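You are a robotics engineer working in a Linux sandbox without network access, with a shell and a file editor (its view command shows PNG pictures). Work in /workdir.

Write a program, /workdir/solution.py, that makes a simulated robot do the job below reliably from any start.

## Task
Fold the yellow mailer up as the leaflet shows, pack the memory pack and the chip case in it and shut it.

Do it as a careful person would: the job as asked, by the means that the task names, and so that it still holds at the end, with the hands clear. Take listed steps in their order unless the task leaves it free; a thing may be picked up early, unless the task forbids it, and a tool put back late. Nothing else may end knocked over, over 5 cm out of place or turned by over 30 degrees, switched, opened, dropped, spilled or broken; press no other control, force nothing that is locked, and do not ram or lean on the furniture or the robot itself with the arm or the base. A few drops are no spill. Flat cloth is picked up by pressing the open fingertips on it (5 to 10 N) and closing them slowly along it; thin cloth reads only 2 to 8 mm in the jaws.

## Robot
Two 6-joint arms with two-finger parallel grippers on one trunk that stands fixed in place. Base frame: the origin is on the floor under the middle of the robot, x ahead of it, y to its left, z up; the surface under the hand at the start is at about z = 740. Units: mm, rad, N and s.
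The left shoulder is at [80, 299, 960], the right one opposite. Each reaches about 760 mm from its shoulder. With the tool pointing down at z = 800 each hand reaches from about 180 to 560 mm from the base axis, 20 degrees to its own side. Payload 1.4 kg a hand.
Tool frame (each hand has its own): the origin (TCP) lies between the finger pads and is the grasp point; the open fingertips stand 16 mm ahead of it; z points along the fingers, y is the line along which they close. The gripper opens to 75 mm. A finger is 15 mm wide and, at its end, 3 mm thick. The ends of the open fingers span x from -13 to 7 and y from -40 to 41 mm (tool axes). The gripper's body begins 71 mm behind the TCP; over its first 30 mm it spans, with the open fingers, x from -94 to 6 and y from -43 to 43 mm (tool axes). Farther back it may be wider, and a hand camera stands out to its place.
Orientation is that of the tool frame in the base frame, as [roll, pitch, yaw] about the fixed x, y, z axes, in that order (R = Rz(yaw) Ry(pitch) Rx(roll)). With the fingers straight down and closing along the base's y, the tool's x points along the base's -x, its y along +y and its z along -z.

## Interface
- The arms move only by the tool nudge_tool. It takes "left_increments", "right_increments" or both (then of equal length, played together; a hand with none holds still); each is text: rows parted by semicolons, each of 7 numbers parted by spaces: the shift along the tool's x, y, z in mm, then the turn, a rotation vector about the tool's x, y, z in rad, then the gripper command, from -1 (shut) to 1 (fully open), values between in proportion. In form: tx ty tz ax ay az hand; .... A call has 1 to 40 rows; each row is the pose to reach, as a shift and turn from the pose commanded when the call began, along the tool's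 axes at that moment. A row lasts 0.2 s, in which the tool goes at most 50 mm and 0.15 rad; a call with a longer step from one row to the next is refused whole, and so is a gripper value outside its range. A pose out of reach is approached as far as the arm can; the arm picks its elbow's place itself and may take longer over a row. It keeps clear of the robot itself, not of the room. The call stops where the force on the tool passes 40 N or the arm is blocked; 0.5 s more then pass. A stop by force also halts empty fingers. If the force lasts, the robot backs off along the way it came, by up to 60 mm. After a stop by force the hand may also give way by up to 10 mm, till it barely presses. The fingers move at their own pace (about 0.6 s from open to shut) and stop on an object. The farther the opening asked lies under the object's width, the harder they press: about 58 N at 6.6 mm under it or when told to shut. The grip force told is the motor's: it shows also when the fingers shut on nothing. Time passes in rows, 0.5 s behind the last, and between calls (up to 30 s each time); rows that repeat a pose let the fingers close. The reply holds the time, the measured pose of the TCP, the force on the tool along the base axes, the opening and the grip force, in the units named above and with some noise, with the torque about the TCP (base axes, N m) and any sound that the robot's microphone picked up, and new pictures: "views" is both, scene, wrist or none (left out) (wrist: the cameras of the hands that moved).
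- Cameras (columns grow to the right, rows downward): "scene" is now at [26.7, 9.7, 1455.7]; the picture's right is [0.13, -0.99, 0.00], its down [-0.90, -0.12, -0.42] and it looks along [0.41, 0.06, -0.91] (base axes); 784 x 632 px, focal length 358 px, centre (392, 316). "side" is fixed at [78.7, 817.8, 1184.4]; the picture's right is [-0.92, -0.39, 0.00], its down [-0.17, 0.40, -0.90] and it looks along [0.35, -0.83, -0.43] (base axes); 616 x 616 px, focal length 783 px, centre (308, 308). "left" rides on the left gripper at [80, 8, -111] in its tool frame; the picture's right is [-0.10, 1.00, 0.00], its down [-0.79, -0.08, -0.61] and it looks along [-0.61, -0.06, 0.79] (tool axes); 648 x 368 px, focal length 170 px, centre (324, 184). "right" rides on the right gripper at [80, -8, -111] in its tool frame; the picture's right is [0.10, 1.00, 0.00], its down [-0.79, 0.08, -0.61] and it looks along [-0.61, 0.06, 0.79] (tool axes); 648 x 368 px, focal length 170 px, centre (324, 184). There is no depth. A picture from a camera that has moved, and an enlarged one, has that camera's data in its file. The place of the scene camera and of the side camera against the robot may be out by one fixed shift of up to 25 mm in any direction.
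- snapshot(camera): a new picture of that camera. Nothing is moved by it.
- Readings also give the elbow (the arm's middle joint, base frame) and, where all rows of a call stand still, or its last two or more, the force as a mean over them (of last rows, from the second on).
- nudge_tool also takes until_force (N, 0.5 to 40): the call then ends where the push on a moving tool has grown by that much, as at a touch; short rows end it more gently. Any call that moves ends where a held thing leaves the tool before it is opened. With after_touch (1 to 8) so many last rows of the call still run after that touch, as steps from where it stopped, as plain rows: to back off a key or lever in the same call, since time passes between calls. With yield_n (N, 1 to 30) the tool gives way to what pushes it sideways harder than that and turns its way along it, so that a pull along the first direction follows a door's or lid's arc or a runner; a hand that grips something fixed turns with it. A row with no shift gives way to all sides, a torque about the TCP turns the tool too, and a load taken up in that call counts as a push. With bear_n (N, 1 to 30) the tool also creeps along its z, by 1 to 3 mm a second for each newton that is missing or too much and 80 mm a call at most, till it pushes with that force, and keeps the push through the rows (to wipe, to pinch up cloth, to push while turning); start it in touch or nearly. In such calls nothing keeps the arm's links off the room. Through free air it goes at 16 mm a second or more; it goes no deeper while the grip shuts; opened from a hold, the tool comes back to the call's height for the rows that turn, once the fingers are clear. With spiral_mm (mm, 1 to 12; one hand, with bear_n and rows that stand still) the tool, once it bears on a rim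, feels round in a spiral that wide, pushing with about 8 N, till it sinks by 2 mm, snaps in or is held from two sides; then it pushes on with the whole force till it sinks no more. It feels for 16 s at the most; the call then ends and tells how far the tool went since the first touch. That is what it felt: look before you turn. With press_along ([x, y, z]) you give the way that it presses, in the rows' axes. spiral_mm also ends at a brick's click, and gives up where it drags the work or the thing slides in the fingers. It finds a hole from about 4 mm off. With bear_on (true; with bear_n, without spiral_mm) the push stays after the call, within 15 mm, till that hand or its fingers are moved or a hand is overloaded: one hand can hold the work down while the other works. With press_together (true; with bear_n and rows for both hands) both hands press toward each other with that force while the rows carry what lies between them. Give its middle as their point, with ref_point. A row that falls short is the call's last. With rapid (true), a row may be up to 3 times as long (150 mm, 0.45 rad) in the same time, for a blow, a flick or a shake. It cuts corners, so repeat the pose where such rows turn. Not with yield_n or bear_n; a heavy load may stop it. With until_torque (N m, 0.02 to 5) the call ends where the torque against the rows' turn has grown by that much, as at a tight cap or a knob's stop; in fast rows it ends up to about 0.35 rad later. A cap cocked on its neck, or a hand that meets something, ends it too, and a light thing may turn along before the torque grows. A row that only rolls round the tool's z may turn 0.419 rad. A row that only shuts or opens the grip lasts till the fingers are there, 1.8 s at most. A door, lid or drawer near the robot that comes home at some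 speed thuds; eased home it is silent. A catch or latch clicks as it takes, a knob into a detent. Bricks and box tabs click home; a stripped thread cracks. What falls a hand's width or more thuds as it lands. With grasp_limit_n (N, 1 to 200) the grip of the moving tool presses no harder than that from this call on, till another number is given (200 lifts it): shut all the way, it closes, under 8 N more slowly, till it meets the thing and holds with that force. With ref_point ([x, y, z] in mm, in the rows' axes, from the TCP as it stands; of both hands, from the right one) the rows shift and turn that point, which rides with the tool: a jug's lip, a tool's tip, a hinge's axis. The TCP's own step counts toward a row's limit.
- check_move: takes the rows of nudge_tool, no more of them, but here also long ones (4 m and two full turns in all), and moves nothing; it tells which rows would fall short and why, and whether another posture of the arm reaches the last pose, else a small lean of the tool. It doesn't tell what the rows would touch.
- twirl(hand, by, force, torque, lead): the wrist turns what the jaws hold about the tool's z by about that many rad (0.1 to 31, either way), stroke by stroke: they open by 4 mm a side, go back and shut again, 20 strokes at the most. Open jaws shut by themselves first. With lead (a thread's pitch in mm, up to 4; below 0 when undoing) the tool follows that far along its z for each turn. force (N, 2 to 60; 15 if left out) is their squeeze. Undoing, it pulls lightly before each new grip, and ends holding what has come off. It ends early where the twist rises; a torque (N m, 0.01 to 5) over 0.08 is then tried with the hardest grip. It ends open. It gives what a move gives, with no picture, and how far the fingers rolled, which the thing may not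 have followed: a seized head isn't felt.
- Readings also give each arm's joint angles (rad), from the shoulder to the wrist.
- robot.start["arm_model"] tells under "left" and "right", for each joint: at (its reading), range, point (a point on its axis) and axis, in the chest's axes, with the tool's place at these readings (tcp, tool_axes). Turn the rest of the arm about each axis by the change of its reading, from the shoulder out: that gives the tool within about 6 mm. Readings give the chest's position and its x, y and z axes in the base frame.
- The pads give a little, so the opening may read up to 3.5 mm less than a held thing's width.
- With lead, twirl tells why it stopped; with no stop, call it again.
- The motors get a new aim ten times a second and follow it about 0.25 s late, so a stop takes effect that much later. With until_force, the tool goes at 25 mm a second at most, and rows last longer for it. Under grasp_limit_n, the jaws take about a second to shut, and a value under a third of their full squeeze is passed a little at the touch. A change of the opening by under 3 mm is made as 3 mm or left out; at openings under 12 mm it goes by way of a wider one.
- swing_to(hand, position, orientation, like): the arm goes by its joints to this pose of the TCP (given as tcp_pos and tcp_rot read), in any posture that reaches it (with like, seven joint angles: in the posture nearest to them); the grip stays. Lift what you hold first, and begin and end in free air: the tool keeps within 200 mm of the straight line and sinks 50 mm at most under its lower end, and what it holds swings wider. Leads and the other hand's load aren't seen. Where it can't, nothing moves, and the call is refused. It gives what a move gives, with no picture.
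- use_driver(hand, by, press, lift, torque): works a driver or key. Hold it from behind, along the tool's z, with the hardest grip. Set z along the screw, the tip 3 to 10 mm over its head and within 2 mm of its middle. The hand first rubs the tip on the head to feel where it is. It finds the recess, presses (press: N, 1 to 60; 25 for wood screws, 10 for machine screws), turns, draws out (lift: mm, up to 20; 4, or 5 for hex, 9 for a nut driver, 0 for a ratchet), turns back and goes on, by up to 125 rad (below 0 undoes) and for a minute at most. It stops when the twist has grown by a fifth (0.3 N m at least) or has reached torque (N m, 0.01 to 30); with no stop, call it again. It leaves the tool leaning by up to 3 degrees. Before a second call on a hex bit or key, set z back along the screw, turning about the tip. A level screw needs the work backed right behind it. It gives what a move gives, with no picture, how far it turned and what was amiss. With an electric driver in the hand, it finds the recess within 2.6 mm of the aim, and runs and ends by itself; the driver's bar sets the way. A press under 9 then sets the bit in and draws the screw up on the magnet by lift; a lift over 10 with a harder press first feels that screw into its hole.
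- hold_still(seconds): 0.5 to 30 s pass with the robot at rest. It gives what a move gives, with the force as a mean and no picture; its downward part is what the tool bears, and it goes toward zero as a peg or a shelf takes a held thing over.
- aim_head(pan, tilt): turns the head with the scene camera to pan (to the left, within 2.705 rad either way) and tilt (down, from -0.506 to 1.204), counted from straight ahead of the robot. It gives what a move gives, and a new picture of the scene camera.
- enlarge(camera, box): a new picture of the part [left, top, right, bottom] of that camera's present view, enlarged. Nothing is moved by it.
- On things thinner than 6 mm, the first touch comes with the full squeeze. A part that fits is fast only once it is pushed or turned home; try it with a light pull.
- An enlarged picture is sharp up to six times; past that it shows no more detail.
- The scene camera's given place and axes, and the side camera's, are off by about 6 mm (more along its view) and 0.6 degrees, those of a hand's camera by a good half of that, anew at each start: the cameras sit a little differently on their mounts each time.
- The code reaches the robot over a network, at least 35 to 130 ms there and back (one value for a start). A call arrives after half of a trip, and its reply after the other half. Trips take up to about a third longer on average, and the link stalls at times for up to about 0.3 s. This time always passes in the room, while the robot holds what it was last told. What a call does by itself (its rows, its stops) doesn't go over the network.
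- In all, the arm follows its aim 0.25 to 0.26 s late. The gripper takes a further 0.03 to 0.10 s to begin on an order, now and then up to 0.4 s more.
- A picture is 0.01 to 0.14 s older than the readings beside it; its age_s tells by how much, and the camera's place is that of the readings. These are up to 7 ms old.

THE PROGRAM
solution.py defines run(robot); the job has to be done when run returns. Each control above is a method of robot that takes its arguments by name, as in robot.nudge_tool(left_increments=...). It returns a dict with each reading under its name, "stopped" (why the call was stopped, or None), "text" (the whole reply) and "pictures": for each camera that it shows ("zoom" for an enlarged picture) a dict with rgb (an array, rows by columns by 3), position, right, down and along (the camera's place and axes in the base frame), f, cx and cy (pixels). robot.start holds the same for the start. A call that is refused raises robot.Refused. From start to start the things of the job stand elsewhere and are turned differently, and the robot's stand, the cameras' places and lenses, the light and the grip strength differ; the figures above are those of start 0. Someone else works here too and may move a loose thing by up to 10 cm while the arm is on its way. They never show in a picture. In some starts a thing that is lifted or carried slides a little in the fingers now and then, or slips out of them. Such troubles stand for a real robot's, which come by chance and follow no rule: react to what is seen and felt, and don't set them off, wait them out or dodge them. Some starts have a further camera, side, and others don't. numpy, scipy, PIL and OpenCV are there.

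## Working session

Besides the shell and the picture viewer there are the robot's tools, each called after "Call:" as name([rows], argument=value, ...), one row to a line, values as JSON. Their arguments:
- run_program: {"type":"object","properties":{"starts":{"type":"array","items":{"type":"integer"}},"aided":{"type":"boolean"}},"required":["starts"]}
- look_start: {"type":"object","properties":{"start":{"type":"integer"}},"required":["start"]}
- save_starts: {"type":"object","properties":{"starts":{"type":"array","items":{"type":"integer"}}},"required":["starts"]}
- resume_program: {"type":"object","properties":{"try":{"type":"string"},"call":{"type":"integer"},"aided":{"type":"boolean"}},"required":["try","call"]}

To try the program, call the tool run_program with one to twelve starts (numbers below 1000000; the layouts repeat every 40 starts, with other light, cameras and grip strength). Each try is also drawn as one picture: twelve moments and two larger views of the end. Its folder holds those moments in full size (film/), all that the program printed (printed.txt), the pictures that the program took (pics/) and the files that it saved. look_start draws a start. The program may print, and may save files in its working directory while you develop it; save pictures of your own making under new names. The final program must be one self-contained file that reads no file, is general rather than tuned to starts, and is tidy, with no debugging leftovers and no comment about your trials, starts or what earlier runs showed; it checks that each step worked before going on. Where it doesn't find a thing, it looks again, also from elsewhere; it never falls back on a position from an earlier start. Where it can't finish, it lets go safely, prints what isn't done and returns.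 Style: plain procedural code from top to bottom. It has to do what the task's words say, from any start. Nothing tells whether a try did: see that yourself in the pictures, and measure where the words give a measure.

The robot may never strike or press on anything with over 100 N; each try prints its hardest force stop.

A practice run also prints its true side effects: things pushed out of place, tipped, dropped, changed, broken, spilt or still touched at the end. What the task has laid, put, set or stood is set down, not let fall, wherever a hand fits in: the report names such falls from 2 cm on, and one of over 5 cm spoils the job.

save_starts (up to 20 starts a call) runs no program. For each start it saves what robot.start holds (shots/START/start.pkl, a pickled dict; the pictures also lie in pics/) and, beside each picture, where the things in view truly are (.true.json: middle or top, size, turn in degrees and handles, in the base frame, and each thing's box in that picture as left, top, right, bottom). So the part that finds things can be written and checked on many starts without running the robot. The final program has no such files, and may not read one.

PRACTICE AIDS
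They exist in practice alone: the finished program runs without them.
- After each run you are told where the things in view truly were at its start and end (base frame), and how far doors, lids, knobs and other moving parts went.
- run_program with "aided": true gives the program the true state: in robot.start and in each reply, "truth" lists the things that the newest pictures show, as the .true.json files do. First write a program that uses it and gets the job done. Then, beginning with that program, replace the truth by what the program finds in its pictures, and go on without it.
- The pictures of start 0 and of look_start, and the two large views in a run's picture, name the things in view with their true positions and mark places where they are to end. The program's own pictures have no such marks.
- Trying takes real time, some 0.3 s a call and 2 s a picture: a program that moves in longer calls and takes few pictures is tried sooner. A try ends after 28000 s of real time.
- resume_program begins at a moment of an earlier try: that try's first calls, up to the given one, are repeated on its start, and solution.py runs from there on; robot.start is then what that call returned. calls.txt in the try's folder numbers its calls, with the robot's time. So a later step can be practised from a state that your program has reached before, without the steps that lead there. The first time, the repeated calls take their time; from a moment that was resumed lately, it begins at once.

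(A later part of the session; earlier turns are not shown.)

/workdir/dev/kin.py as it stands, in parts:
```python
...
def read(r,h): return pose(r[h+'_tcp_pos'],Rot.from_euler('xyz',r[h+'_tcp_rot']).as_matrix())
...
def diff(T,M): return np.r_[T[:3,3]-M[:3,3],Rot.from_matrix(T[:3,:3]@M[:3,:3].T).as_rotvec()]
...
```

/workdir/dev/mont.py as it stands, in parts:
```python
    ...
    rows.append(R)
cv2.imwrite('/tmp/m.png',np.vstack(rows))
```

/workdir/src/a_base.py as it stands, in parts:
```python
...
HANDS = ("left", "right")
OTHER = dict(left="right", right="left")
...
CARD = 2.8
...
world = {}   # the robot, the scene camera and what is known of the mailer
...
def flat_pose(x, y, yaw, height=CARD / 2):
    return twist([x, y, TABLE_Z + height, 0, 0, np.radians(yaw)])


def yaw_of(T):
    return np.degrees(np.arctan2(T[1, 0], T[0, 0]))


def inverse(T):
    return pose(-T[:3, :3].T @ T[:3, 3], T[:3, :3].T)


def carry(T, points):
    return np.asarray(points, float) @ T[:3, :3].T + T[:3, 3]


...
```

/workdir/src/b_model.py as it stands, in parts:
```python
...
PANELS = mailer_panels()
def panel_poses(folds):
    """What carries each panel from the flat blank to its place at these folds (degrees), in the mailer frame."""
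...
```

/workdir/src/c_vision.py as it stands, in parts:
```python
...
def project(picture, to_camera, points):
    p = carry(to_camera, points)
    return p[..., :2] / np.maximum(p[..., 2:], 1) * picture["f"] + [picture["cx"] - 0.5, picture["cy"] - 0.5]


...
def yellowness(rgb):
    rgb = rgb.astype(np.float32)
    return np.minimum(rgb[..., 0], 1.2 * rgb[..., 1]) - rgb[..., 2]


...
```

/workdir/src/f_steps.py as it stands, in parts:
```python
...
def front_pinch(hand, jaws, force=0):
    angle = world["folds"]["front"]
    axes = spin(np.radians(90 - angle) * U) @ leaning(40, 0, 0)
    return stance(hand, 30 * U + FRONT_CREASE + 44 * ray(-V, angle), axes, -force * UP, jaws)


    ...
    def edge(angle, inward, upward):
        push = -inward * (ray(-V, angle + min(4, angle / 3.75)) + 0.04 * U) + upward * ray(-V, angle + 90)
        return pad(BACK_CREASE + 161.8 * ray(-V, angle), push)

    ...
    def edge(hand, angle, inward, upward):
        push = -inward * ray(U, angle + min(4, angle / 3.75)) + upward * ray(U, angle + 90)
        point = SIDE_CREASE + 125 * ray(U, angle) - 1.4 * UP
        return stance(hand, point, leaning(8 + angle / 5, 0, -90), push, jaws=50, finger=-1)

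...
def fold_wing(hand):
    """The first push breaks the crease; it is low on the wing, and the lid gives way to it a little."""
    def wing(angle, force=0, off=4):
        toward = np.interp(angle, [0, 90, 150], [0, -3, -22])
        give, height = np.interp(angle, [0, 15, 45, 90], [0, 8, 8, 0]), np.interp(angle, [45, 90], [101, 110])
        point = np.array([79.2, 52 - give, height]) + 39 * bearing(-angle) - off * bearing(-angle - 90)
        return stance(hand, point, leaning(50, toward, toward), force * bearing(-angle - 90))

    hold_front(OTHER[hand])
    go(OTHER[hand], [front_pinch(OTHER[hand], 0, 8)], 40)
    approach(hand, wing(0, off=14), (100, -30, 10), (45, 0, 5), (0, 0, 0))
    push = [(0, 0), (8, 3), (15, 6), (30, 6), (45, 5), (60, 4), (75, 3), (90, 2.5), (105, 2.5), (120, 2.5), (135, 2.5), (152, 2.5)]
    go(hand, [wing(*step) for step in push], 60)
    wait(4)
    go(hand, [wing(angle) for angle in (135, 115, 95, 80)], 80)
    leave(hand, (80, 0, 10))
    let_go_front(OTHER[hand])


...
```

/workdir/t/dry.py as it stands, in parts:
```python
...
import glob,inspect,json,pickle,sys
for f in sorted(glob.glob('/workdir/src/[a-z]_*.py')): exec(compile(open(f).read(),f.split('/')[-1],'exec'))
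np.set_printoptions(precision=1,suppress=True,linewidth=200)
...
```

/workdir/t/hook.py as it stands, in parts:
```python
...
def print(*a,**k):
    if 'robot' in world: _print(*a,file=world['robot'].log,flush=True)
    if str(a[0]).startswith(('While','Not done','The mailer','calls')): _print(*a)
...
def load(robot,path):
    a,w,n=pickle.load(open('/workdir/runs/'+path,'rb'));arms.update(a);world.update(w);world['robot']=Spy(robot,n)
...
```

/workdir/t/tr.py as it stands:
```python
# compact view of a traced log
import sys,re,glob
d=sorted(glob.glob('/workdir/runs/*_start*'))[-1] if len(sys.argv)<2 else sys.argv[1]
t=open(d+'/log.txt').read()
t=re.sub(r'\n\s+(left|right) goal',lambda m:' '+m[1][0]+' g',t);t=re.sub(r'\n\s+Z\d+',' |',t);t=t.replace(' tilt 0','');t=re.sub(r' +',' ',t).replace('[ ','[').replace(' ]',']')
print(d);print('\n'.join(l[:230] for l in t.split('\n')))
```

```bash
cd /workdir; python3 t/tr.py | grep -v "front:"
```

```text
/workdir/runs/092_start3
T372 fold_wing:1133 l g [-30. -52.2 44.] is [-35. -54.1 39.] F [-0.1 -5. 6.1] gap 2.5 | [1.5 -1.9] -0.2 
T374 fold_wing:1134 r g [218.2 36. 111.] is [218.9 35.2 108.4] F [-0.9 -8.1 0.1] gap 0.0 | [1.5 -1.9] -0.2 
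T376 fold_wing:1134 r g [118.2 66. 101.] is [117.4 64.4 102.8] F [1.4 6.8 0.4] gap 0.0 | [1.5 -1.9] -0.2 
T378 fold_wing:1136 r g [118.2 56. 101.] is [119. 55.5 99.2] F [1.3 8.7 -1.6] gap 0.0 | [1.5 -1.9] -0.2 rw=2
T380 fold_wing:1136 r g [118.4 46.3 101.] is [119.5 36.5 98.9] F [1.7 9. -1.2] gap 0.0 | [1.7 -2.3] -0.7 tilt 1 li=5 rw=10
T382 fold_wing:1136 r g [117.9 37.8 101.] is [116.3 17.1 96.5] F [1.4 9.2 -0.1] gap 0.0 | [2.5 -3.3] -1.2 tilt 1 li=8 rw=31
T384 fold_wing:1136 r g [115. 28. 101.] is [112.1 0.2 93.2] F [1.6 7.7 -1.8] gap 0.0 | [2.5 -3.7] -1.2 tilt 2 li=4 rw=56
T386 fold_wing:1136 r g [109.6 19.3 101.] is [104.9 -2.3 96.4] F [2. 7.4 -1.6] gap 0.0 | [2.5 -3.7] -1.2 tilt 1 li=4 rw=66
T388 fold_wing:1136 r g [102.2 14.9 104.] is [96.2 2.8 104.4] F [2.2 7.6 -0.3] gap 0.0 | [2.5 -3.7] -1.2 tilt 1 li=3 rw=75
T390 fold_wing:1136 r g [93.2 12.7 107.] is [87. 5.3 107.5] F [3.1 7. -1.] gap 0.0 | [2.3 -3.7] -1.2 rw=89
T392 fold_wing:1136 r g [83.2 13. 110.] is [79.6 8. 110.3] F [2.9 4.9 -2.8] gap 0.0 | [2.3 -3.3] -1.2 rw=101
T394 fold_wing:1136 r g [73. 13.3 110.] is [68. 10.4 112.4] F [1.5 6.4 -1.7] gap 0.0 | [1.8 -3.4] -1.3 rw=118
T396 fold_wing:1136 r g [63.2 16.2 110.] is [58.3 16.7 112.] F [0.3 5.6 -0.1] gap 0.0 | [1.7 -3.1] -1.0 li=-2 rw=133
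T398 fold_wing:1136 r g [54.5 21.6 110.] is [49.9 24.2 113.1] F [0. 4.9 -0.3] gap 0.0 | [1.7 -3.1] -1.0 li=-4 rw=146
T400 fold_wing:1136 r g [46.6 30.2 110.] is [44.6 35. 113.2] F [2.4 -1. 2.7] gap 0.0 | [1.7 -3.1] -1.0 li=-4 rw=161
T403 fold_wing:1138 r g [54.5 21.6 110.] is [53.3 21.6 109.5] F [-3.2 4.4 -2.1] gap 0.0 | [1.7 -3.1] -1.0 li=-3 rw=141
T405 fold_wing:1138 r g [66.3 15. 110.] is [68.6 13. 106.7] F [1.1 -7.5 -0.8] gap 0.0 | [1.7 -3.1] -1.0 rw=118
T407 fold_wing:1138 r g [79.8 12.8 110.] is [81.3 11.9 107.5] F [0.2 -7.5 -0.6] gap 0.0 | [1.7 -3.1] -1.0 rw=101
T409 fold_wing:1138 r g [89.9 12.5 108.] is [92.7 13. 106.3] F [-0.9 -7.1 0.] gap 0.0 | [1.7 -3.1] -1.0 rw=94
T411 fold_wing:1139 r g [169.9 12.5 118.] is [172.8 13.7 116.7] F [-1.5 -6.5 0.2] gap 0.0 | [1.7 -3.1] -1.0 rw=94
T414 fold_wing:1139 r g [480. -150. 190.] is [478.8 -149.5 192.6] F [-2.1 -0.7 -4.1] gap 0.0 | [1.7 -3.1] -1.0 rw=94
L422 744s [pack the chip case] [376.6 -1.6] -90.8 moved [1.6 -3.4] -0.8 fr=90 ba=89 lfe=89 lbe=89 lo=90 lt=92 li=87 rfe=89 rbe=89 rw=94 ro=90 rt=92 ri=87
calls 422 clock 744.4 clicks 2
```

```bash
cd /workdir; python3 - <<'E'
p='src/f_steps.py';s=open(p).read()
s=s.replace("np.interp(angle, [0, 15, 45, 90], [0, 8, 8, 0])","np.interp(angle, [0, 15, 60], [0, 7, 0])")
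s=s.replace("push = [(0, 0), (8, 3), (15, 6), (30, 6), (45, 5), (60, 4), (75, 3), (90, 2.5), (105, 2.5), (120, 2.5), (135, 2.5), (152, 2.5)]",
"push = [(0, 0), (8, 3), (15, 6), (30, 5), (45, 3.5)] + [(angle, 2.5) for angle in (*range(60, 136, 15), 150)]")
s=s.replace("front_pinch(OTHER[hand], 0, 8)","front_pinch(OTHER[hand], 0, 7)")
open(p,'w').write(s)
E
cat > t/vis.py <<'E'
# offline vision helpers
import glob,pickle,sys,time,os
for f in sorted(glob.glob('/workdir/src/[a-z]_*.py')): exec(open(f).read())
np.set_printoptions(precision=1,suppress=True,linewidth=200)
def ab(n): return ''.join(w[0] for w in n.split()) if ' ' in n else n[:2]
def fstr(f): return ' '.join('%s=%.0f'%(ab(n),v) for n,v in f.items() if abs(v)>1.5)
def recs(pat,kind):
    for f in sorted(glob.glob('/workdir/runs/%s/rec_*.pkl'%pat)):
        r=pickle.load(open(f,'rb'))
        if r['kind']==kind:
            r['pic']['rgb']=cv2.imdecode(r['png'],1);r['id']=f[14:].replace('_start','s').replace('/rec_',':')[:-4];yield r
def rec(i):
    a,n=i.split(':');a=a.replace('s','_start');r=pickle.load(open('/workdir/runs/%s/rec_%s.pkl'%(a,n),'rb'));r['pic']['rgb']=cv2.imdecode(r['png'],1);r['id']=i;return r
def sheet(ims,cols,w,path='/tmp/m.png'):
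    h=int(w*ims[0].shape[0]/ims[0].shape[1]);ims=[cv2.resize(i,(w,h),interpolation=cv2.INTER_AREA) for i in ims]
    ims+=[ims[0]*0]*(-len(ims)%cols);cv2.imwrite(path,np.vstack([np.hstack(ims[k:k+cols]) for k in range(0,len(ims),cols)])[...,::-1])
def label(im,t): im=np.ascontiguousarray(im);cv2.putText(im,t,(5,24),0,0.8,(0,255,255),2);return im
E
cat > /tmp/v1.py <<'E'
exec(open('/workdir/t/vis.py').read())
ims=[]
for r in recs('090_start11','look'): print(r['id'],r['doing'],fstr(r['folds'])[:90])
for i in ['090s11:'+x for x in sys.argv[1:]]:
    pass
E
python3 /tmp/v1.py; ls runs/09*/rec* | wc -l
```

```text
090s11:021 find the mailer and calibrate the arms 
090s11:047 put the chip case aside 
090s11:057 slide the mailer to the middle 
090s11:088 slide the mailer to the middle 
090s11:102 slide the mailer to the middle 
090s11:124 lift the front and the back wall fr=50 ba=39
090s11:149 raise the front and the back wall fr=84 ba=87 lfe=-6 lbe=-15 rfe=-6
090s11:161 fold in the right ears fr=83 ba=85 lfe=-6 lbe=-15 rfe=-6 rbe=-15
090s11:186 fold in the right ears fr=73 ba=70 lfe=-6 lbe=-15 rfe=91 rbe=91
090s11:211 fold in the left ears fr=74 ba=70 lfe=92 lbe=91 rfe=91 rbe=91
090s11:227 fold in the left ears fr=84 ba=87 lfe=92 lbe=91 rfe=91 rbe=91
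090s11:235 lift the side flaps fr=84 ba=87 lfe=92 lbe=91 lo=2 lt=11 rfe=91 rbe=91 ro=6 rt=8
090s11:260 roll the left side wall fr=88 ba=88 lfe=89 lbe=91 lo=89 lt=80 li=99 rfe=91 rbe=91 ro=6 rt=8
090s11:269 roll the left side wall fr=88 ba=88 lfe=89 lbe=89 lo=90 lt=92 li=87 rfe=91 rbe=91 ro=6 rt=8
090s11:299 roll the right side wall fr=89 ba=89 lfe=89 lbe=89 lo=90 lt=92 li=87 rfe=89 rbe=91 ro=90 rt=78 ri=101
090s11:310 roll the right side wall fr=89 ba=89 lfe=89 lbe=89 lo=90 lt=92 li=88 rfe=89 rbe=89 ro=90 rt=92 ri=87
090s11:341 pack the memory pack fr=89 ba=89 lfe=89 lbe=89 lo=90 lt=92 li=88 rfe=89 rbe=89 ro=90 rt=92 ri=87
090s11:370 pack the chip case fr=89 ba=89 lfe=89 lbe=89 lo=90 lt=92 li=88 rfe=89 rbe=89 ro=89 rt=92 ri=87
090s11:395 fold the right wing fr=89 ba=89 lfe=89 lbe=89 lo=89 lt=91 li=88 rfe=89 rbe=89 rw=90 ro=90 rt=92 ri=87
090s11:420 fold the left wing fr=89 ba=89 lfe=89 lbe=89 lw=89 lo=90 lt=91 li=88 rfe=89 rbe=89 rw=90 ro=90 rt=91 ri=88
090s11:436 fold the tuck flap fr=89 ba=91 tu=39 lfe=89 lbe=89 lw=89 lo=90 lt=91 li=88 rfe=89 rbe=89 rw=90 ro=90 rt=91 ri
090s11:459 shut the lid fr=89 ba=91 li=91 tu=88 lfe=89 lbe=89 lw=89 lo=90 lt=91 li=88 rfe=90 rbe=90 rw=90 ro=90 rt
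233
```

```bash
cd /workdir; cat > /tmp/v1.py <<'E'
exec(open('/workdir/t/vis.py').read())
ims=[label(rec(i)['pic']['rgb'],i) for i in ['090s11:186','090s11:235','090s11:260','090s11:436','090s11:459','090s29:410']]
sheet(ims,3,620)
E
python3 /tmp/v1.py
```

```text
(no output)
```

View /tmp/m.png

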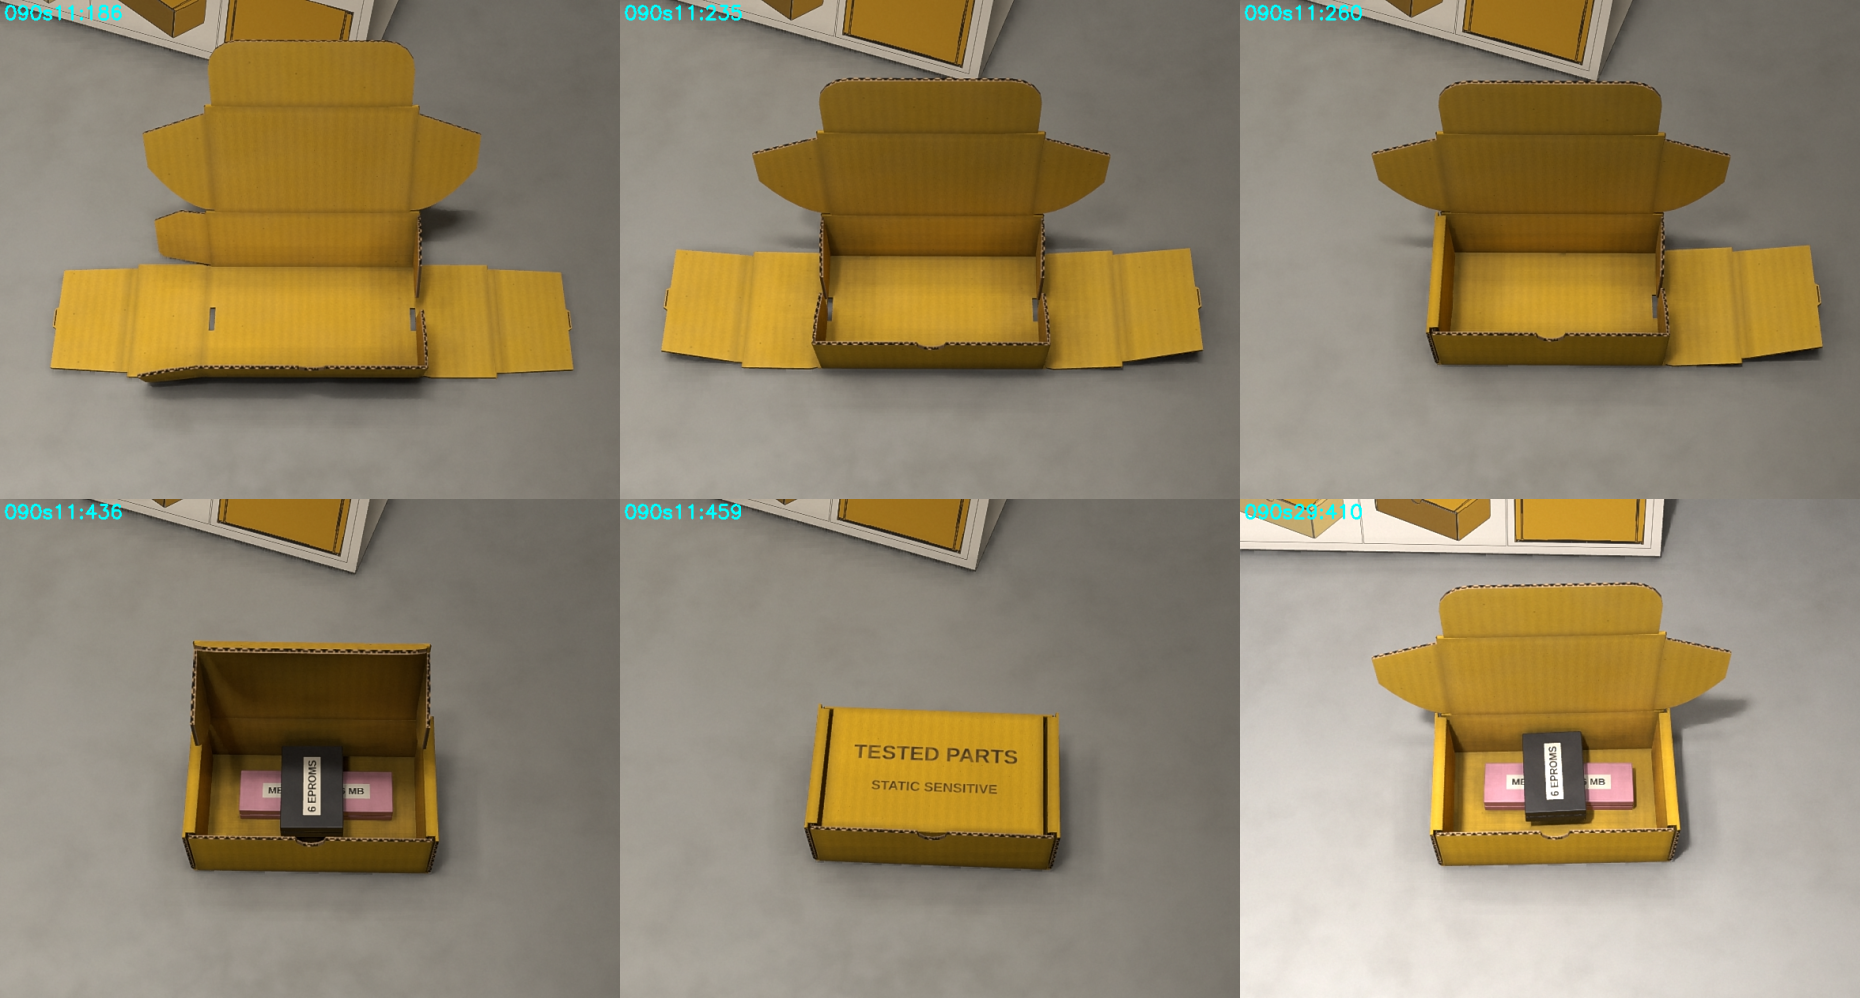

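```bash
cd /workdir; cat > src/d_look.py <<'E'


# ---------------------------------------------------------------- seeing the folded mailer
# A state of the mailer is its x, y and yaw and its folds. Drawings of many states are compared with the picture.

HINGES = list(PANELS)[1:]
SLABS = {name: np.array([(u, v, z) for z in (-CARD / 2, CARD / 2) for u, v in panel[3]]) for name, panel in PANELS.items()}
FOLD_LIMITS = dict(front=(0, 110), back=(0, 100), lid=(-14, 94), tuck=(-10, 125), ear=(-24, 114), wing=(-8, 118),
                   outer=(0, 90), top=(0, 93), inner=(0, 120))
STATE_LIMITS = np.array([(-np.inf, np.inf)] * 3 + [FOLD_LIMITS[name.split()[-1]] for name in HINGES]).T
FLAP_SHAPES = ([(outer, top, inner) for outer in range(0, 91, 10) for top, inner in ((0, 0), (12, 0), (25, 25), (42, 58))]
               + [(90, 91, 88), (90, 79, 100), (80, 62, 110), (70, 55, 85)])


def unpack(state):
    return flat_pose(*state[:3]), dict(zip(HINGES, state[3:]), floor=0)


def draw_mailer(picture, state):
    """A picture of the mailer in which each panel's face and its rim have numbers of their own."""
    box, folds = unpack(state)
    to_camera, slabs = inverse(world["camera"]) @ box, []
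    for k, (name, T) in enumerate(panel_poses(folds).items()):
        T = to_camera @ T
        middle = carry(T, SLABS[name].mean(0))
        pixels = (project(picture, T, SLABS[name]) * 16).astype(np.int32)
        face = pixels.reshape(2, -1, 2)[int(T[:3, 2] @ middle < 0)]
        slabs.append((np.linalg.norm(middle) - 15 * name.endswith("inner"), k, pixels, face))
    numbers = np.zeros(picture["card"].shape, np.uint8)
    for _, k, pixels, face in sorted(slabs, reverse=True):
        cv2.fillConvexPoly(numbers, cv2.convexHull(pixels), 2 * k + 1, shift=4)
        cv2.fillPoly(numbers, [face], 2 * k + 2, shift=4)
    return numbers


def card_and_edges(picture, shrink):
    """A smaller copy of a picture that tells how much each pixel looks like card, and like an edge."""
    rgb = cv2.GaussianBlur(picture["rgb"].astype(np.float32), (0, 0), 0.7)
    level = yellowness(rgb) / (rgb.max(2) + 10)
    light = np.log(rgb.sum(2) + 30)
    edges = [np.tanh(np.abs(np.diff(light, axis=axis, append=0)) / 0.06) for axis in (0, 1)]
    size = (rgb.shape[1] // shrink, rgb.shape[0] // shrink)
    card, down, across = (cv2.resize(cv2.GaussianBlur(image, (0, 0), 0.4 * shrink), size, interpolation=cv2.INTER_AREA)
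                          for image in (np.clip((level - 0.42) * 6, -1, 1), *edges))
    return dict(card=card, down=down[:-1] - 0.2, across=np.ascontiguousarray(across[:, :-1] - 0.2),
                **{key: picture[key] / shrink for key in ("f", "cx", "cy")})


def likeness(picture, state, before):
    """How well a state of the mailer fits a picture; a fold that does not show stays as it was before."""
    numbers = draw_mailer(picture, state)
    mm = 750 / picture["f"]
    card = picture["card"][numbers > 0].sum() * mm ** 2
    edges = picture["down"][numbers[1:] != numbers[:-1]].sum() + picture["across"][numbers[:, 1:] != numbers[:, :-1]].sum()
    return card + 2.5 * mm * edges - 20 * np.log1p(np.abs(state - before)[3:] / 5).sum()


def small_changes():
    """Changes of a state that each move the card by about a millimetre."""
    one = dict(zip(["x", "y", "yaw"] + HINGES, np.eye(3 + len(HINGES))))
    changes = [one["x"], one["y"], 0.4 * one["yaw"], 0.4 * one["back"], one["x"] + 0.35 * one["back"] - one["front"]]
    for name in HINGES:
        changes.append(one[name] * (0.6 if name.endswith(("lid", "outer")) else 1.2))
        if PANELS[name][0] in HINGES and not name.endswith(("ear", "wing")):
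            changes.append(one[PANELS[name][0]] - one[name])
    return changes


def refine(picture, state, before, sizes, changes):
    best = likeness(picture, state, before)
    for size in sizes:
        for change in changes:
            for step in (size * change, -size * change):
                while (value := likeness(picture, trial := np.clip(state + step, *STATE_LIMITS), before)) > best:
                    state, best = trial, value
    return state


def scan_folds(picture, state, before):
    """Try each fold in turn through all of its range."""
    for k, name in enumerate(HINGES, 3):
        if name.endswith(("top", "inner")):
            continue
        shapes = FLAP_SHAPES if name.endswith("outer") else np.arange(*STATE_LIMITS[:, k], 6)[:, None]
        trials = [state] + [np.r_[state[:k], shape, state[k + len(shape):]] for shape in shapes]
        state = max(trials, key=lambda trial: likeness(picture, trial, before))
    return state


def fit_mailer(picture, before):
    """The state of the mailer that a picture shows, and the share of its drawing that lies on card."""
    coarse, fine = card_and_edges(picture, 4), card_and_edges(picture, 2)
    changes, found = small_changes(), []
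    for state in (before, refine(coarse, before, before, (32, 16, 8, 4), changes[:3])):
        for _ in range(2):
            state = refine(coarse, scan_folds(coarse, state, before), before, (8, 4, 2), changes)
        found.append(state)
    state = max(found, key=lambda state: likeness(coarse, state, before))
    state = refine(fine, state, before, (2, 1, 1, 0.5), changes)
    return state, np.mean(fine["card"][draw_mailer(fine, state) > 0] > 0)
E
cat > t/lk.py <<'E'
# lk.py PATTERN [stride] : look() offline against truth
exec(open('/workdir/t/vis.py').read())
from multiprocessing import Pool
cv2.setNumThreads(1)
def pack_(b,f): return np.r_[b[:2,3],yaw_of(b),[f[n] for n in HINGES]]
def one(i):
    r=rec(i);world['camera']=r['camera'];t=time.time()
    f=dict(r['folds'])
    for h in HANDS:
        if f[h+' top']>70 and f[h+' outer']<30: f[h+' outer']=90
    pf=dict(r['prev'][1])
    for h in HANDS:
        if pf[h+' top']>70 and pf[h+' outer']<30: pf[h+' outer']=90
    T=pack_(r['box'],f);b=pack_(r['prev'][0],pf)+SH
    s,q=fit_mailer(r['pic'],b);fine=card_and_edges(r['pic'],2)
    return i,s,T,q,time.time()-t,likeness(fine,s,b)-likeness(fine,T,b)
def overlay(i,s):
    r=rec(i);world['camera']=r['camera'];p=card_and_edges(r['pic'],1);n=draw_mailer(p,s);im=r['pic']['rgb'].copy()
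    e=np.zeros(n.shape,bool);e[1:]|=n[1:]!=n[:-1];e[:,1:]|=n[:,1:]!=n[:,:-1];im[e]=(0,80,255);return label(im,i)
SH=np.r_[eval(os.environ.get('SH','[0,0,0]')),np.zeros(16)]
if __name__=='__main__':
    ids=[r['id'] for p in sys.argv[1].split(',') for r in recs(p,'look')][::int(sys.argv[2]) if len(sys.argv)>2 else 1]
    R=Pool(2).map(one,ids,1);pickle.dump(R,open('/tmp/lk.pkl','wb'))
    E=np.array([s-T for _,s,T,*_ in R]);names=['x','y','yaw']+[ab(n) for n in HINGES]
    lim=np.array([2,2,1]+[dict(front=4,back=4,lid=5,tuck=8,ear=10,wing=8,outer=8,top=16,inner=16)[n.split()[-1]] for n in HINGES]);nb=0
    for (i,s,T,q,t,dl),e in zip(R,E):
        if np.any(np.abs(e)>lim):
            nb+=1
            if nb<25: print(i,'q%.2f dl%d'%(q,dl),' '.join('%s=%.0f/%.0f'%(n,a,b) for n,a,b,l in zip(names,s,T,lim) if abs(a-b)>l))
    print(len(R),'bad',nb,'time %.1f'%np.mean([r[4] for r in R]),'minq %.2f'%min(r[3] for r in R));print(' '.join('%s %.1f/%.1f'%(n,m,s) for n,m,s in zip(names,np.median(E,0),np.percentile(np.abs(E),90,axis=0))))
E
OMP_NUM_THREADS=1 OPENBLAS_NUM_THREADS=1 python3 t/lk.py 090_start11
```

```text
090s11:021 q0.98 dl520 lbe=-10/0
090s11:047 q0.98 dl521 lbe=-10/0
090s11:057 q0.98 dl-174 x=394/392
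090s11:124 q0.98 dl396 tu=13/0 lbe=22/0 rbe=22/0 rw=29/0
090s11:149 q0.97 dl1042 rbe=-12/0
090s11:227 q0.97 dl439 fr=67/84
090s11:235 q0.97 dl867 li=18/1
090s11:260 q0.98 dl662 lbe=108/91 lt=12/80 li=0/99
090s11:269 q0.97 dl638 lbe=113/89
090s11:299 q0.97 dl1381 lbe=109/89 rbe=102/91 rt=8/78 ri=0/101
090s11:310 q0.98 dl1535 lbe=114/89 ri=110/87
090s11:341 q0.88 dl1369 lbe=112/89
090s11:370 q0.85 dl1134 lbe=112/89
090s11:420 q0.83 dl924 lbe=112/89
090s11:436 q0.79 dl-9 ba=97/91 li=9/1 tu=-4/39 lw=97/89
090s11:459 q0.98 dl643 ba=96/91 li=26/91 tu=27/88 lw=110/89 rw=102/90
22 bad 16 time 3.5 minq 0.79
x 0.6/1.9 y -0.4/1.0 yaw -0.0/0.5 fr -1.4/2.6 ba 0.4/2.2 li 0.0/2.6 tu 0.7/11.9 lfe 0.0/6.6 lbe 3.7/22.2 lw -0.2/4.1 lo 0.2/2.0 lt 0.0/9.8 li 0.0/14.0 rfe 0.6/7.5 rbe 3.0/10.6 rw -0.0/3.9 ro 0.0/4.6 rt 0.0/9.3 ri 0.0/9.8
```

```bash
cd /workdir; cat > /tmp/v2.py <<'E'
__name__='x';exec(open('/workdir/t/lk.py').read())
R={r[0]:r for r in pickle.load(open('/tmp/lk.pkl','rb'))}
ims=[]
for i in sys.argv[2:]:
    o=overlay(i,R[i][1 if sys.argv[1]=='f' else 2]);ims.append(o[60:560,80:704])
sheet(ims,2,800)
E
python3 /tmp/v2.py t 090s11:124 090s11:227 090s11:299 090s11:459
```

```text
(no output)
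```

View /tmp/m.png

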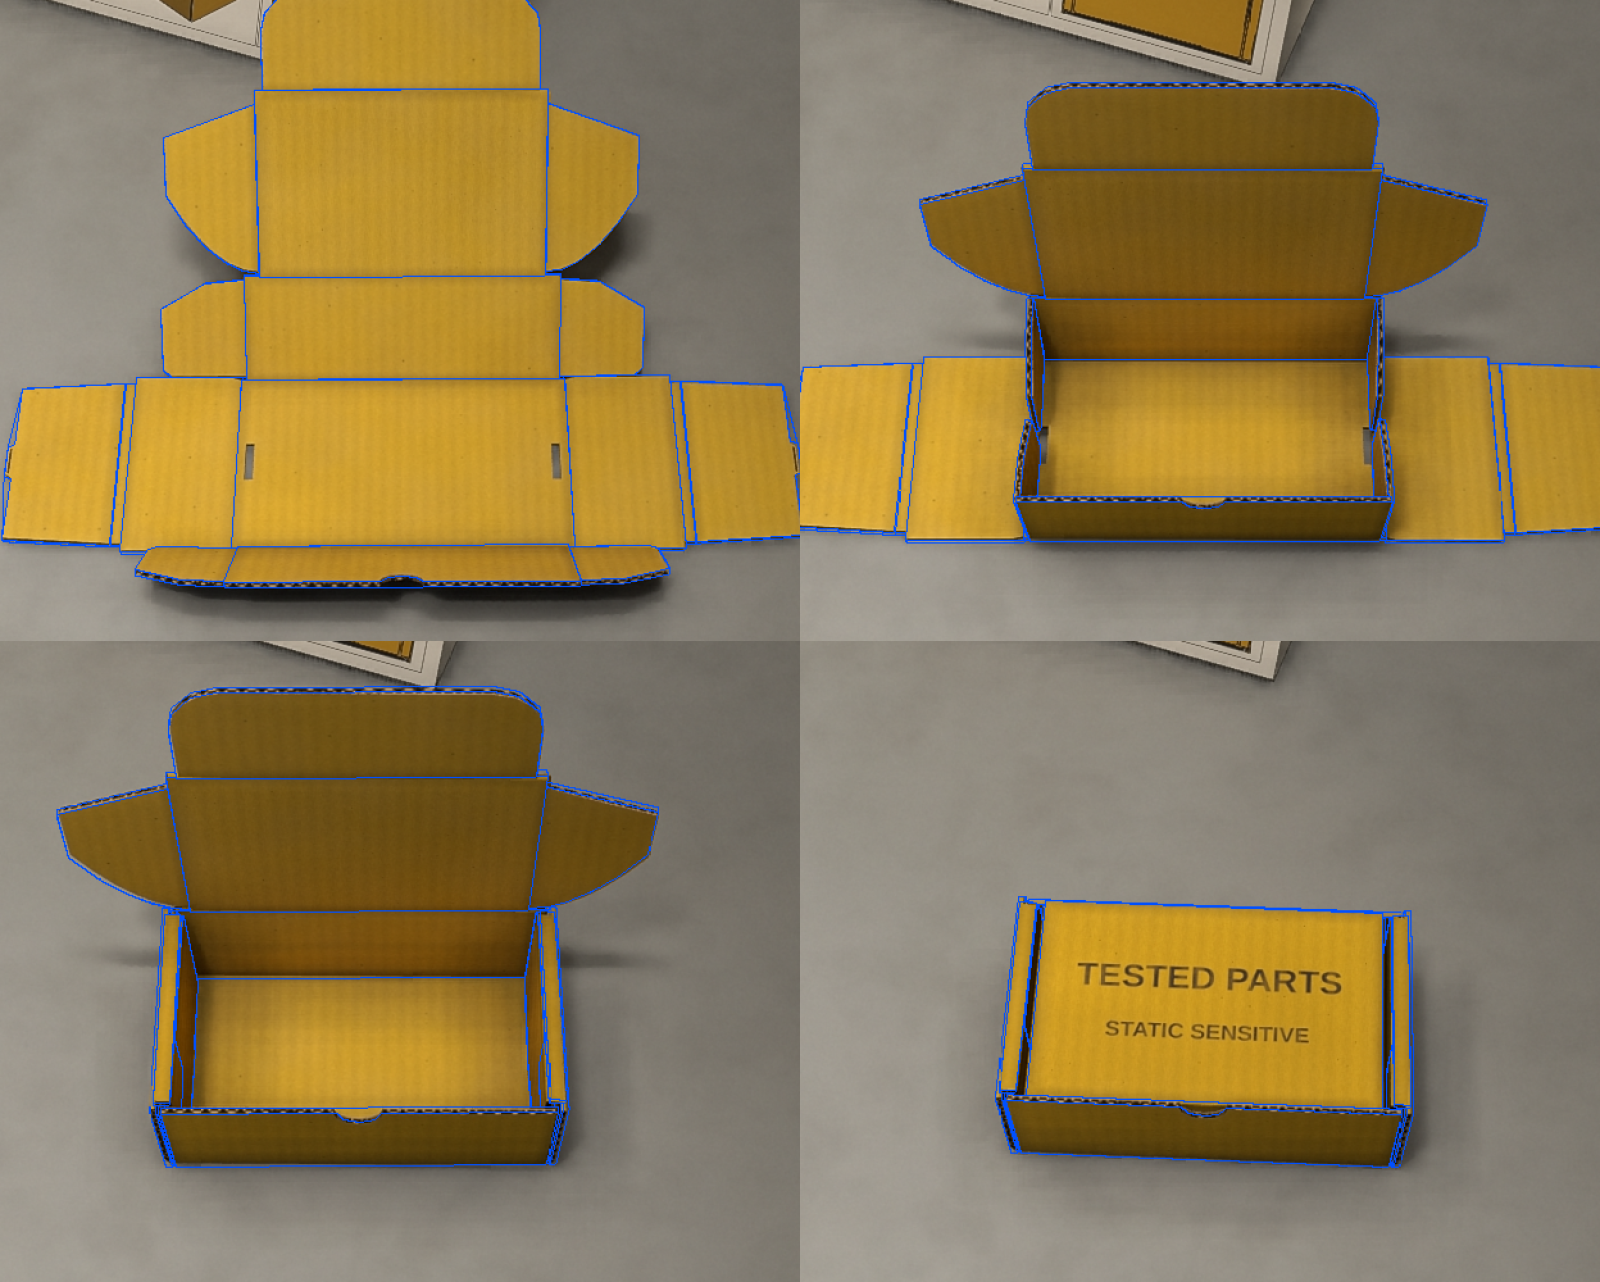

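```bash
cd /workdir; cat > /tmp/v3.py <<'E'
exec(open('/workdir/t/vis.py').read())
ims=[]
for s in ['088_start5','088_start36','090_start29']:
    R=[r for r in recs(s,'look') if r['folds']['left front ear']>60 and r['folds']['back']>80] or list(recs(s,'look'))
    r=R[min(2,len(R)-1)];rgb=cv2.GaussianBlur(r['pic']['rgb'].astype(np.float32),(0,0),0.7)
    level=yellowness(rgb)/(rgb.max(2)+10);light=np.log(rgb.sum(2)+30)
    g=np.hypot(*np.gradient(light));print(r['id'],np.percentile(g,[50,75,90])*100,np.percentile(level,[5,50,90])*100)
    ims+=[label(r['pic']['rgb'],r['id']),cv2.applyColorMap(np.uint8(np.clip(level,0,1)*255),cv2.COLORMAP_TURBO)[...,::-1],np.dstack([np.uint8(np.tanh(g/0.06)*255)]*3)]
sheet([i[40:560,60:724] for i in ims],3,600)
E
python3 /tmp/v3.py
```

```text
088s5:267 [1.  2.1 3.8] [ 1.6  6.3 66.9]
088s36:278 [0.3 0.7 1.8] [23.2 24.3 59.7]
090s29:279 [0.4 0.8 1.9] [ 5.3  6.6 64.7]
```

View /tmp/m.png

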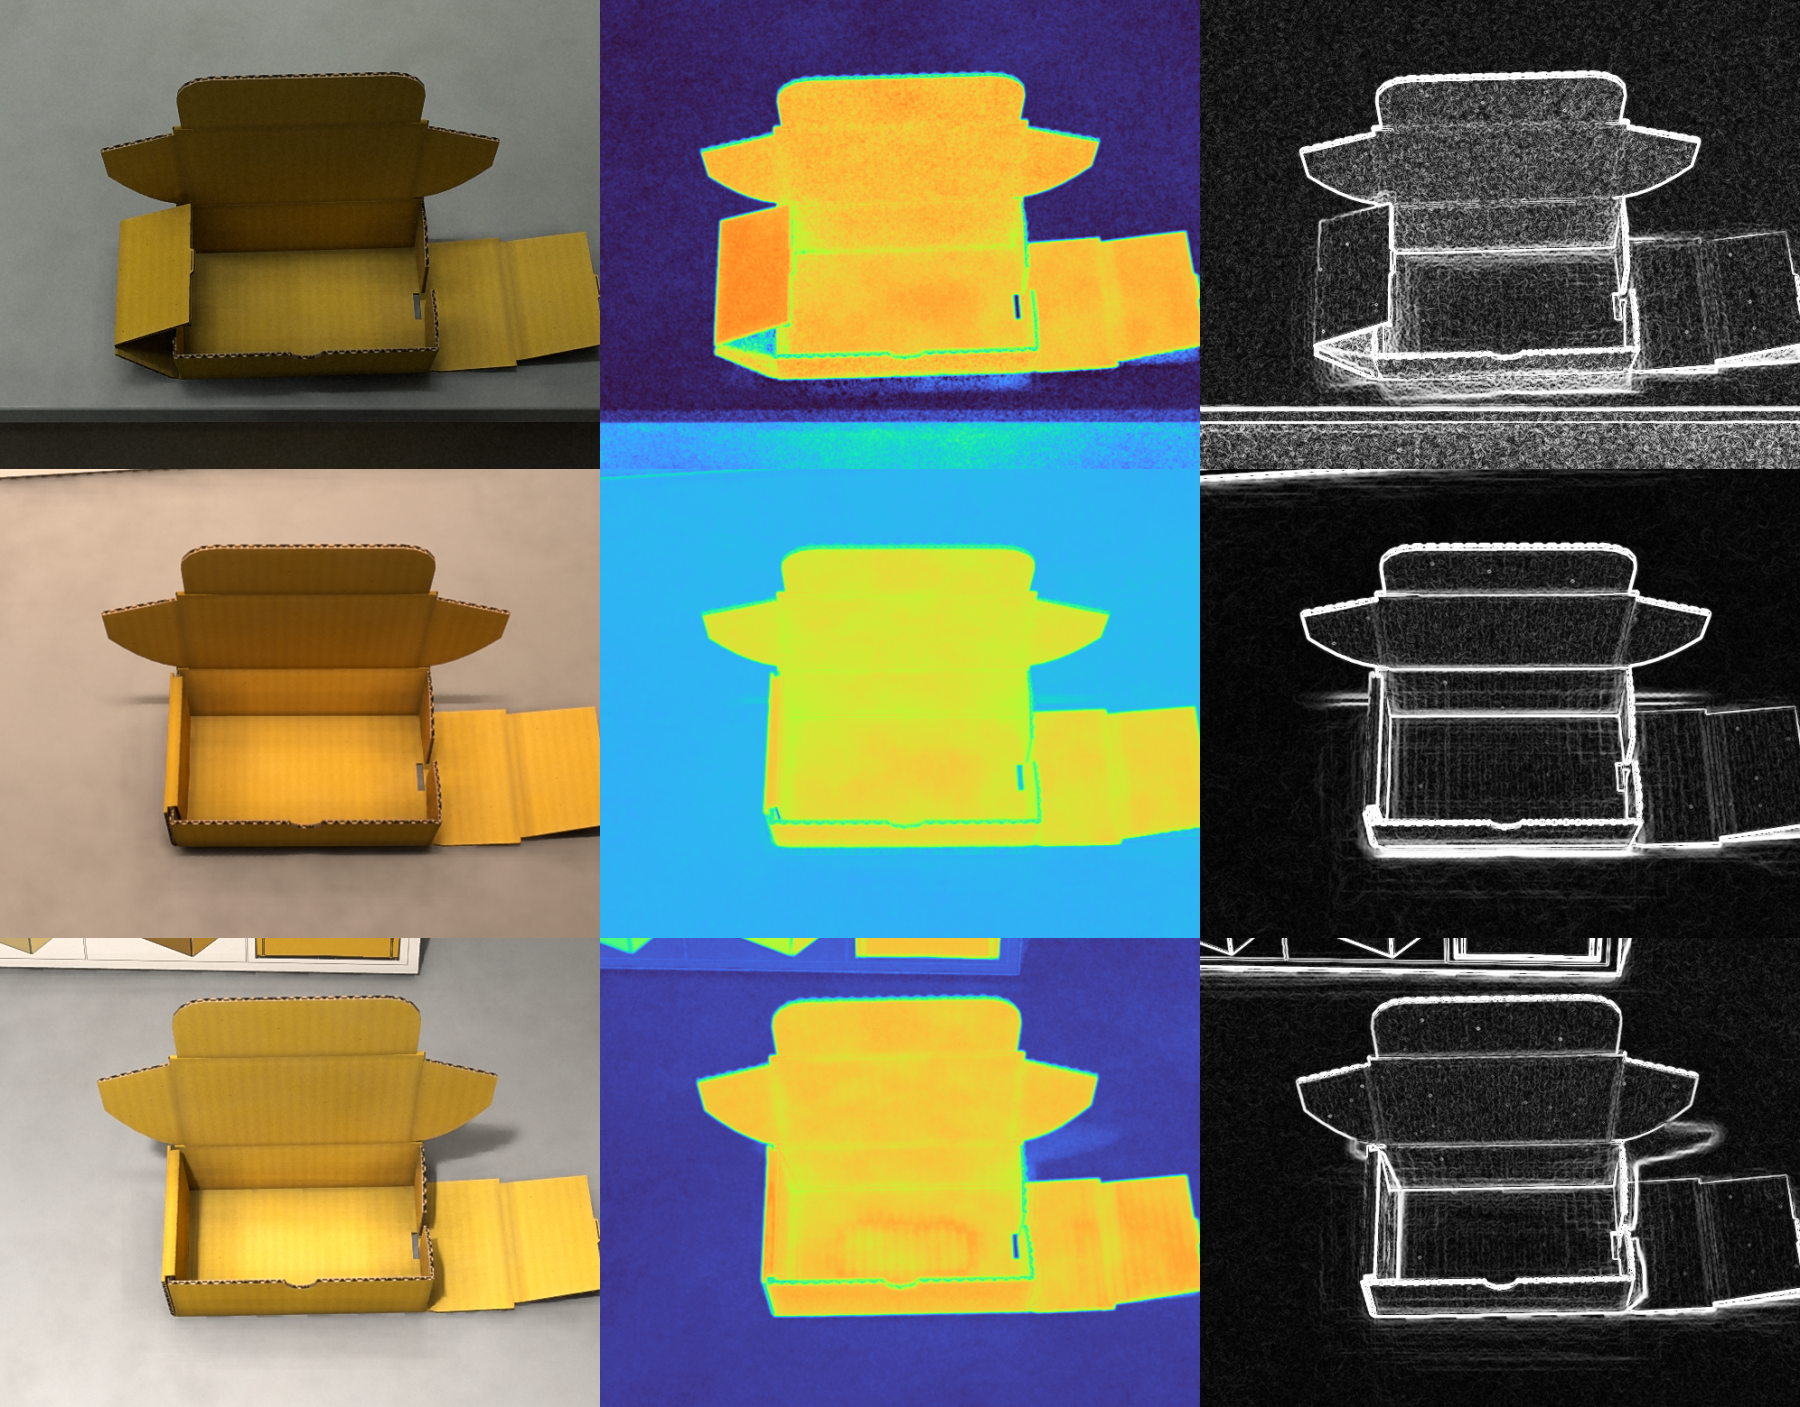

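```bash
cd /workdir; python3 - <<'E'
p='src/d_look.py';s=open(p).read()
a=s.index("def card_and_edges");b=s.index("def small_changes")
s=s[:a]+'''def card_and_edges(picture, shrink):
    """A smaller copy of a picture that tells how much each pixel looks like card, and like an edge on card."""
    rgb = cv2.GaussianBlur(picture["rgb"].astype(np.float32), (0, 0), 0.7)
    level = yellowness(rgb) / (rgb.max(2) + 10)
    table, card = np.percentile(level, 30), np.percentile(level, 96)
    level = np.clip((level - table) / max(0.2, 0.93 * card - table), 0, 1).astype(np.float32)
    slope = np.hypot(*np.gradient(np.log(rgb.sum(2) + 30)))
    edges = np.tanh(np.maximum(slope - 3 * np.median(slope), 0) / P['g']) * np.clip(4 * level - 0.6, 0, 1)
    size = (rgb.shape[1] // shrink, rgb.shape[0] // shrink)
    card, edges = (cv2.resize(image, size, interpolation=cv2.INTER_AREA) for image in (level, edges))
    return dict(card=card, face=2 * card - 1, rim=card - 0.25, edges=edges - P['e0'],
                **{key: picture[key] / shrink for key in ("f", "cx", "cy")})


def likeness(picture, state, belief):
    """How well a state of the mailer fits a picture and what is believed of it (a state, and how firmly)."""
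    numbers = draw_mailer(picture, state)
    rims, faces = (numbers & 1) > 0, (numbers > 0) & ((numbers & 1) == 0)
    borders = cv2.morphologyEx(numbers, cv2.MORPH_GRADIENT, CROSS) > 0
    mm = 750 / picture["f"]
    area = picture["face"][faces].sum() + picture["rim"][rims].sum()
    return area * mm ** 2 + P['w'] * mm * picture["edges"][borders].sum() - belief[1] @ np.log1p(np.abs(state - belief[0]) / 5)


'''+s[b:]
s=s.replace("def unpack","CROSS = cv2.getStructuringElement(cv2.MORPH_CROSS, (3, 3))\nP=dict(g=.06,e0=.05,w=1.5,lo=20,hi=200,mid=60)\n\n\ndef unpack")
s=s.replace("state, before)","state, belief)").replace("trial, before)","trial, belief)").replace("picture, state, before, sizes","picture, state, belief, sizes").replace("*STATE_LIMITS), before)","*STATE_LIMITS), belief)")
a=s.index("def fit_mailer")
s=s[:a]+'''def fit_mailer(picture, belief):
    """The state of the mailer that a picture shows, and the share of its drawing that lies on card."""
    coarse, fine = card_and_edges(picture, 4), card_and_edges(picture, 2)
    changes, found = small_changes(), []
    for state in (belief[0], refine(coarse, belief[0], belief, (32, 16, 8, 4), changes[:3])):
        for _ in range(2):
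            state = refine(coarse, scan_folds(coarse, state, belief), belief, (8, 4, 2), changes)
        found.append(state)
    state = max(found, key=lambda state: likeness(coarse, state, belief))
    state = refine(fine, scan_folds(fine, state, belief), belief, (2, 1, 1, 0.5), changes)
    return state, np.mean(fine["card"][draw_mailer(fine, state) > 0] > 0.5)
'''
open(p,'w').write(s)
p='t/lk.py';s=open(p).read()
s=s.replace("    s,q=fit_mailer(r['pic'],b)","""    d=r['doing'];side=[h for h in HANDS if h in d]
    K=dict(ears=['ear'],flaps=['outer','top','inner'],roll=['outer','top','inner'],wing=['wing'],tuck=['tuck'],shut=['tuck','lid'])
    t_=[n for n in HINGES if n in('front','back') or any(k in d and n.split()[-1] in v and(not side or side[0] in n) for k,v in K.items())]
    b=(b,np.r_[0,0,0,[P['lo'] if n in t_ else P['mid'] if n=='lid' else P['hi'] for n in HINGES]])
    s,q=fit_mailer(r['pic'],b)""").replace("if __name__==","P.update(eval(os.environ.get('P','{}')))\nif __name__==")
open(p,'w').write(s)
E
export OMP_NUM_THREADS=1 OPENBLAS_NUM_THREADS=1; python3 t/lk.py 090_start11,090_start29
```

```text
090s11:057 q0.98 dl-243 fr=7/0
090s11:149 q0.98 dl879 lbe=0/-15 rbe=-12/0
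090s11:299 q0.99 dl1153 x=387/385
090s11:436 q0.82 dl-327 li=14/1 tu=2/39
090s11:459 q0.98 dl381 ba=100/91 li=19/91 tu=29/88
090s29:074 q0.98 dl678 fr=5/0
090s29:115 q0.98 dl443 fr=7/0
090s29:177 q0.97 dl622 y=-3/-5 lbe=0/-14
090s29:202 q0.97 dl500 li=-13/1
090s29:227 q0.97 dl523 li=-14/1
090s29:251 q0.99 dl1392 x=383/381
090s29:324 q0.99 dl1228 x=383/381
090s29:377 q0.89 dl1396 x=381/379
090s29:410 q0.87 dl1296 x=381/379
090s29:432 q0.85 dl666 x=378/375 li=0/5
090s29:482 q0.85 dl1260 x=379/377
45 bad 16 time 4.2 minq 0.82
x 1.0/2.1 y 0.4/1.5 yaw -0.0/0.5 fr -1.2/3.6 ba 0.4/1.7 li 0.0/4.2 tu 0.0/2.1 lfe 0.0/2.5 lbe 0.0/2.7 lw 0.0/0.7 lo 0.0/1.3 lt 0.0/2.0 li 0.0/1.5 rfe 0.0/1.3 rbe 0.0/0.7 rw 0.0/0.3 ro 0.0/1.1 rt 0.0/6.8 ri 0.0/0.9
```

```bash
cd /workdir; python3 /tmp/v2.py f 090s29:202 090s29:115 090s29:377 090s11:149; python3 - <<'E'
import pickle,numpy as np
np.set_printoptions(precision=1,suppress=True,linewidth=200)
R=pickle.load(open('/tmp/lk.pkl','rb'))
for s in('s11','s29'): print([(int(r[0][-3:]),round(float(r[1][0]-r[2][0]),1),round(float(r[1][1]-r[2][1]),1)) for r in R if s in r[0]])
E
```

```text
[(21, 0.0, 0.0), (47, 0.0, 0.0), (57, -2.0, -0.1), (88, 0.0, -0.5), (102, 0.0, -0.5), (124, -0.3, 0.4), (149, 0.6, 0.3), (161, 0.3, -0.0), (186, -0.0, -0.6), (211, 0.7, 0.1), (227, 1.0, -0.2), (235, 1.4, -0.5), (260, 0.0, -0.0), (269, 0.7, -1.0), (299, 2.1, -0.1), (310, 1.0, 0.0), (341, 2.0, -0.5), (370, 2.0, -0.5), (395, 1.7, 0.7), (420, 1.8, -0.7), (436, 1.4, -0.1), (459, 0.8, 0.1)]
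[(21, 1.0, 0.5), (46, 1.0, 0.5), (56, 1.0, 0.0), (65, 1.7, 0.4), (74, 0.4, 0.7), (83, 0.7, 0.7), (115, 0.0, 0.0), (130, 0.8, 1.1), (152, 0.2, 0.6), (177, 0.2, 2.0), (202, 1.0, 0.7), (227, 0.5, 1.3), (243, 1.5, 1.5), (251, 2.0, 1.3), (279, 1.1, 1.1), (288, 1.5, 1.0), (313, 1.8, 1.5), (324, 2.1, 1.4), (377, 2.4, 1.1), (410, 2.5, 1.5), (432, 2.5, 1.5), (457, 1.9, 1.0), (482, 2.3, 1.5)]
```

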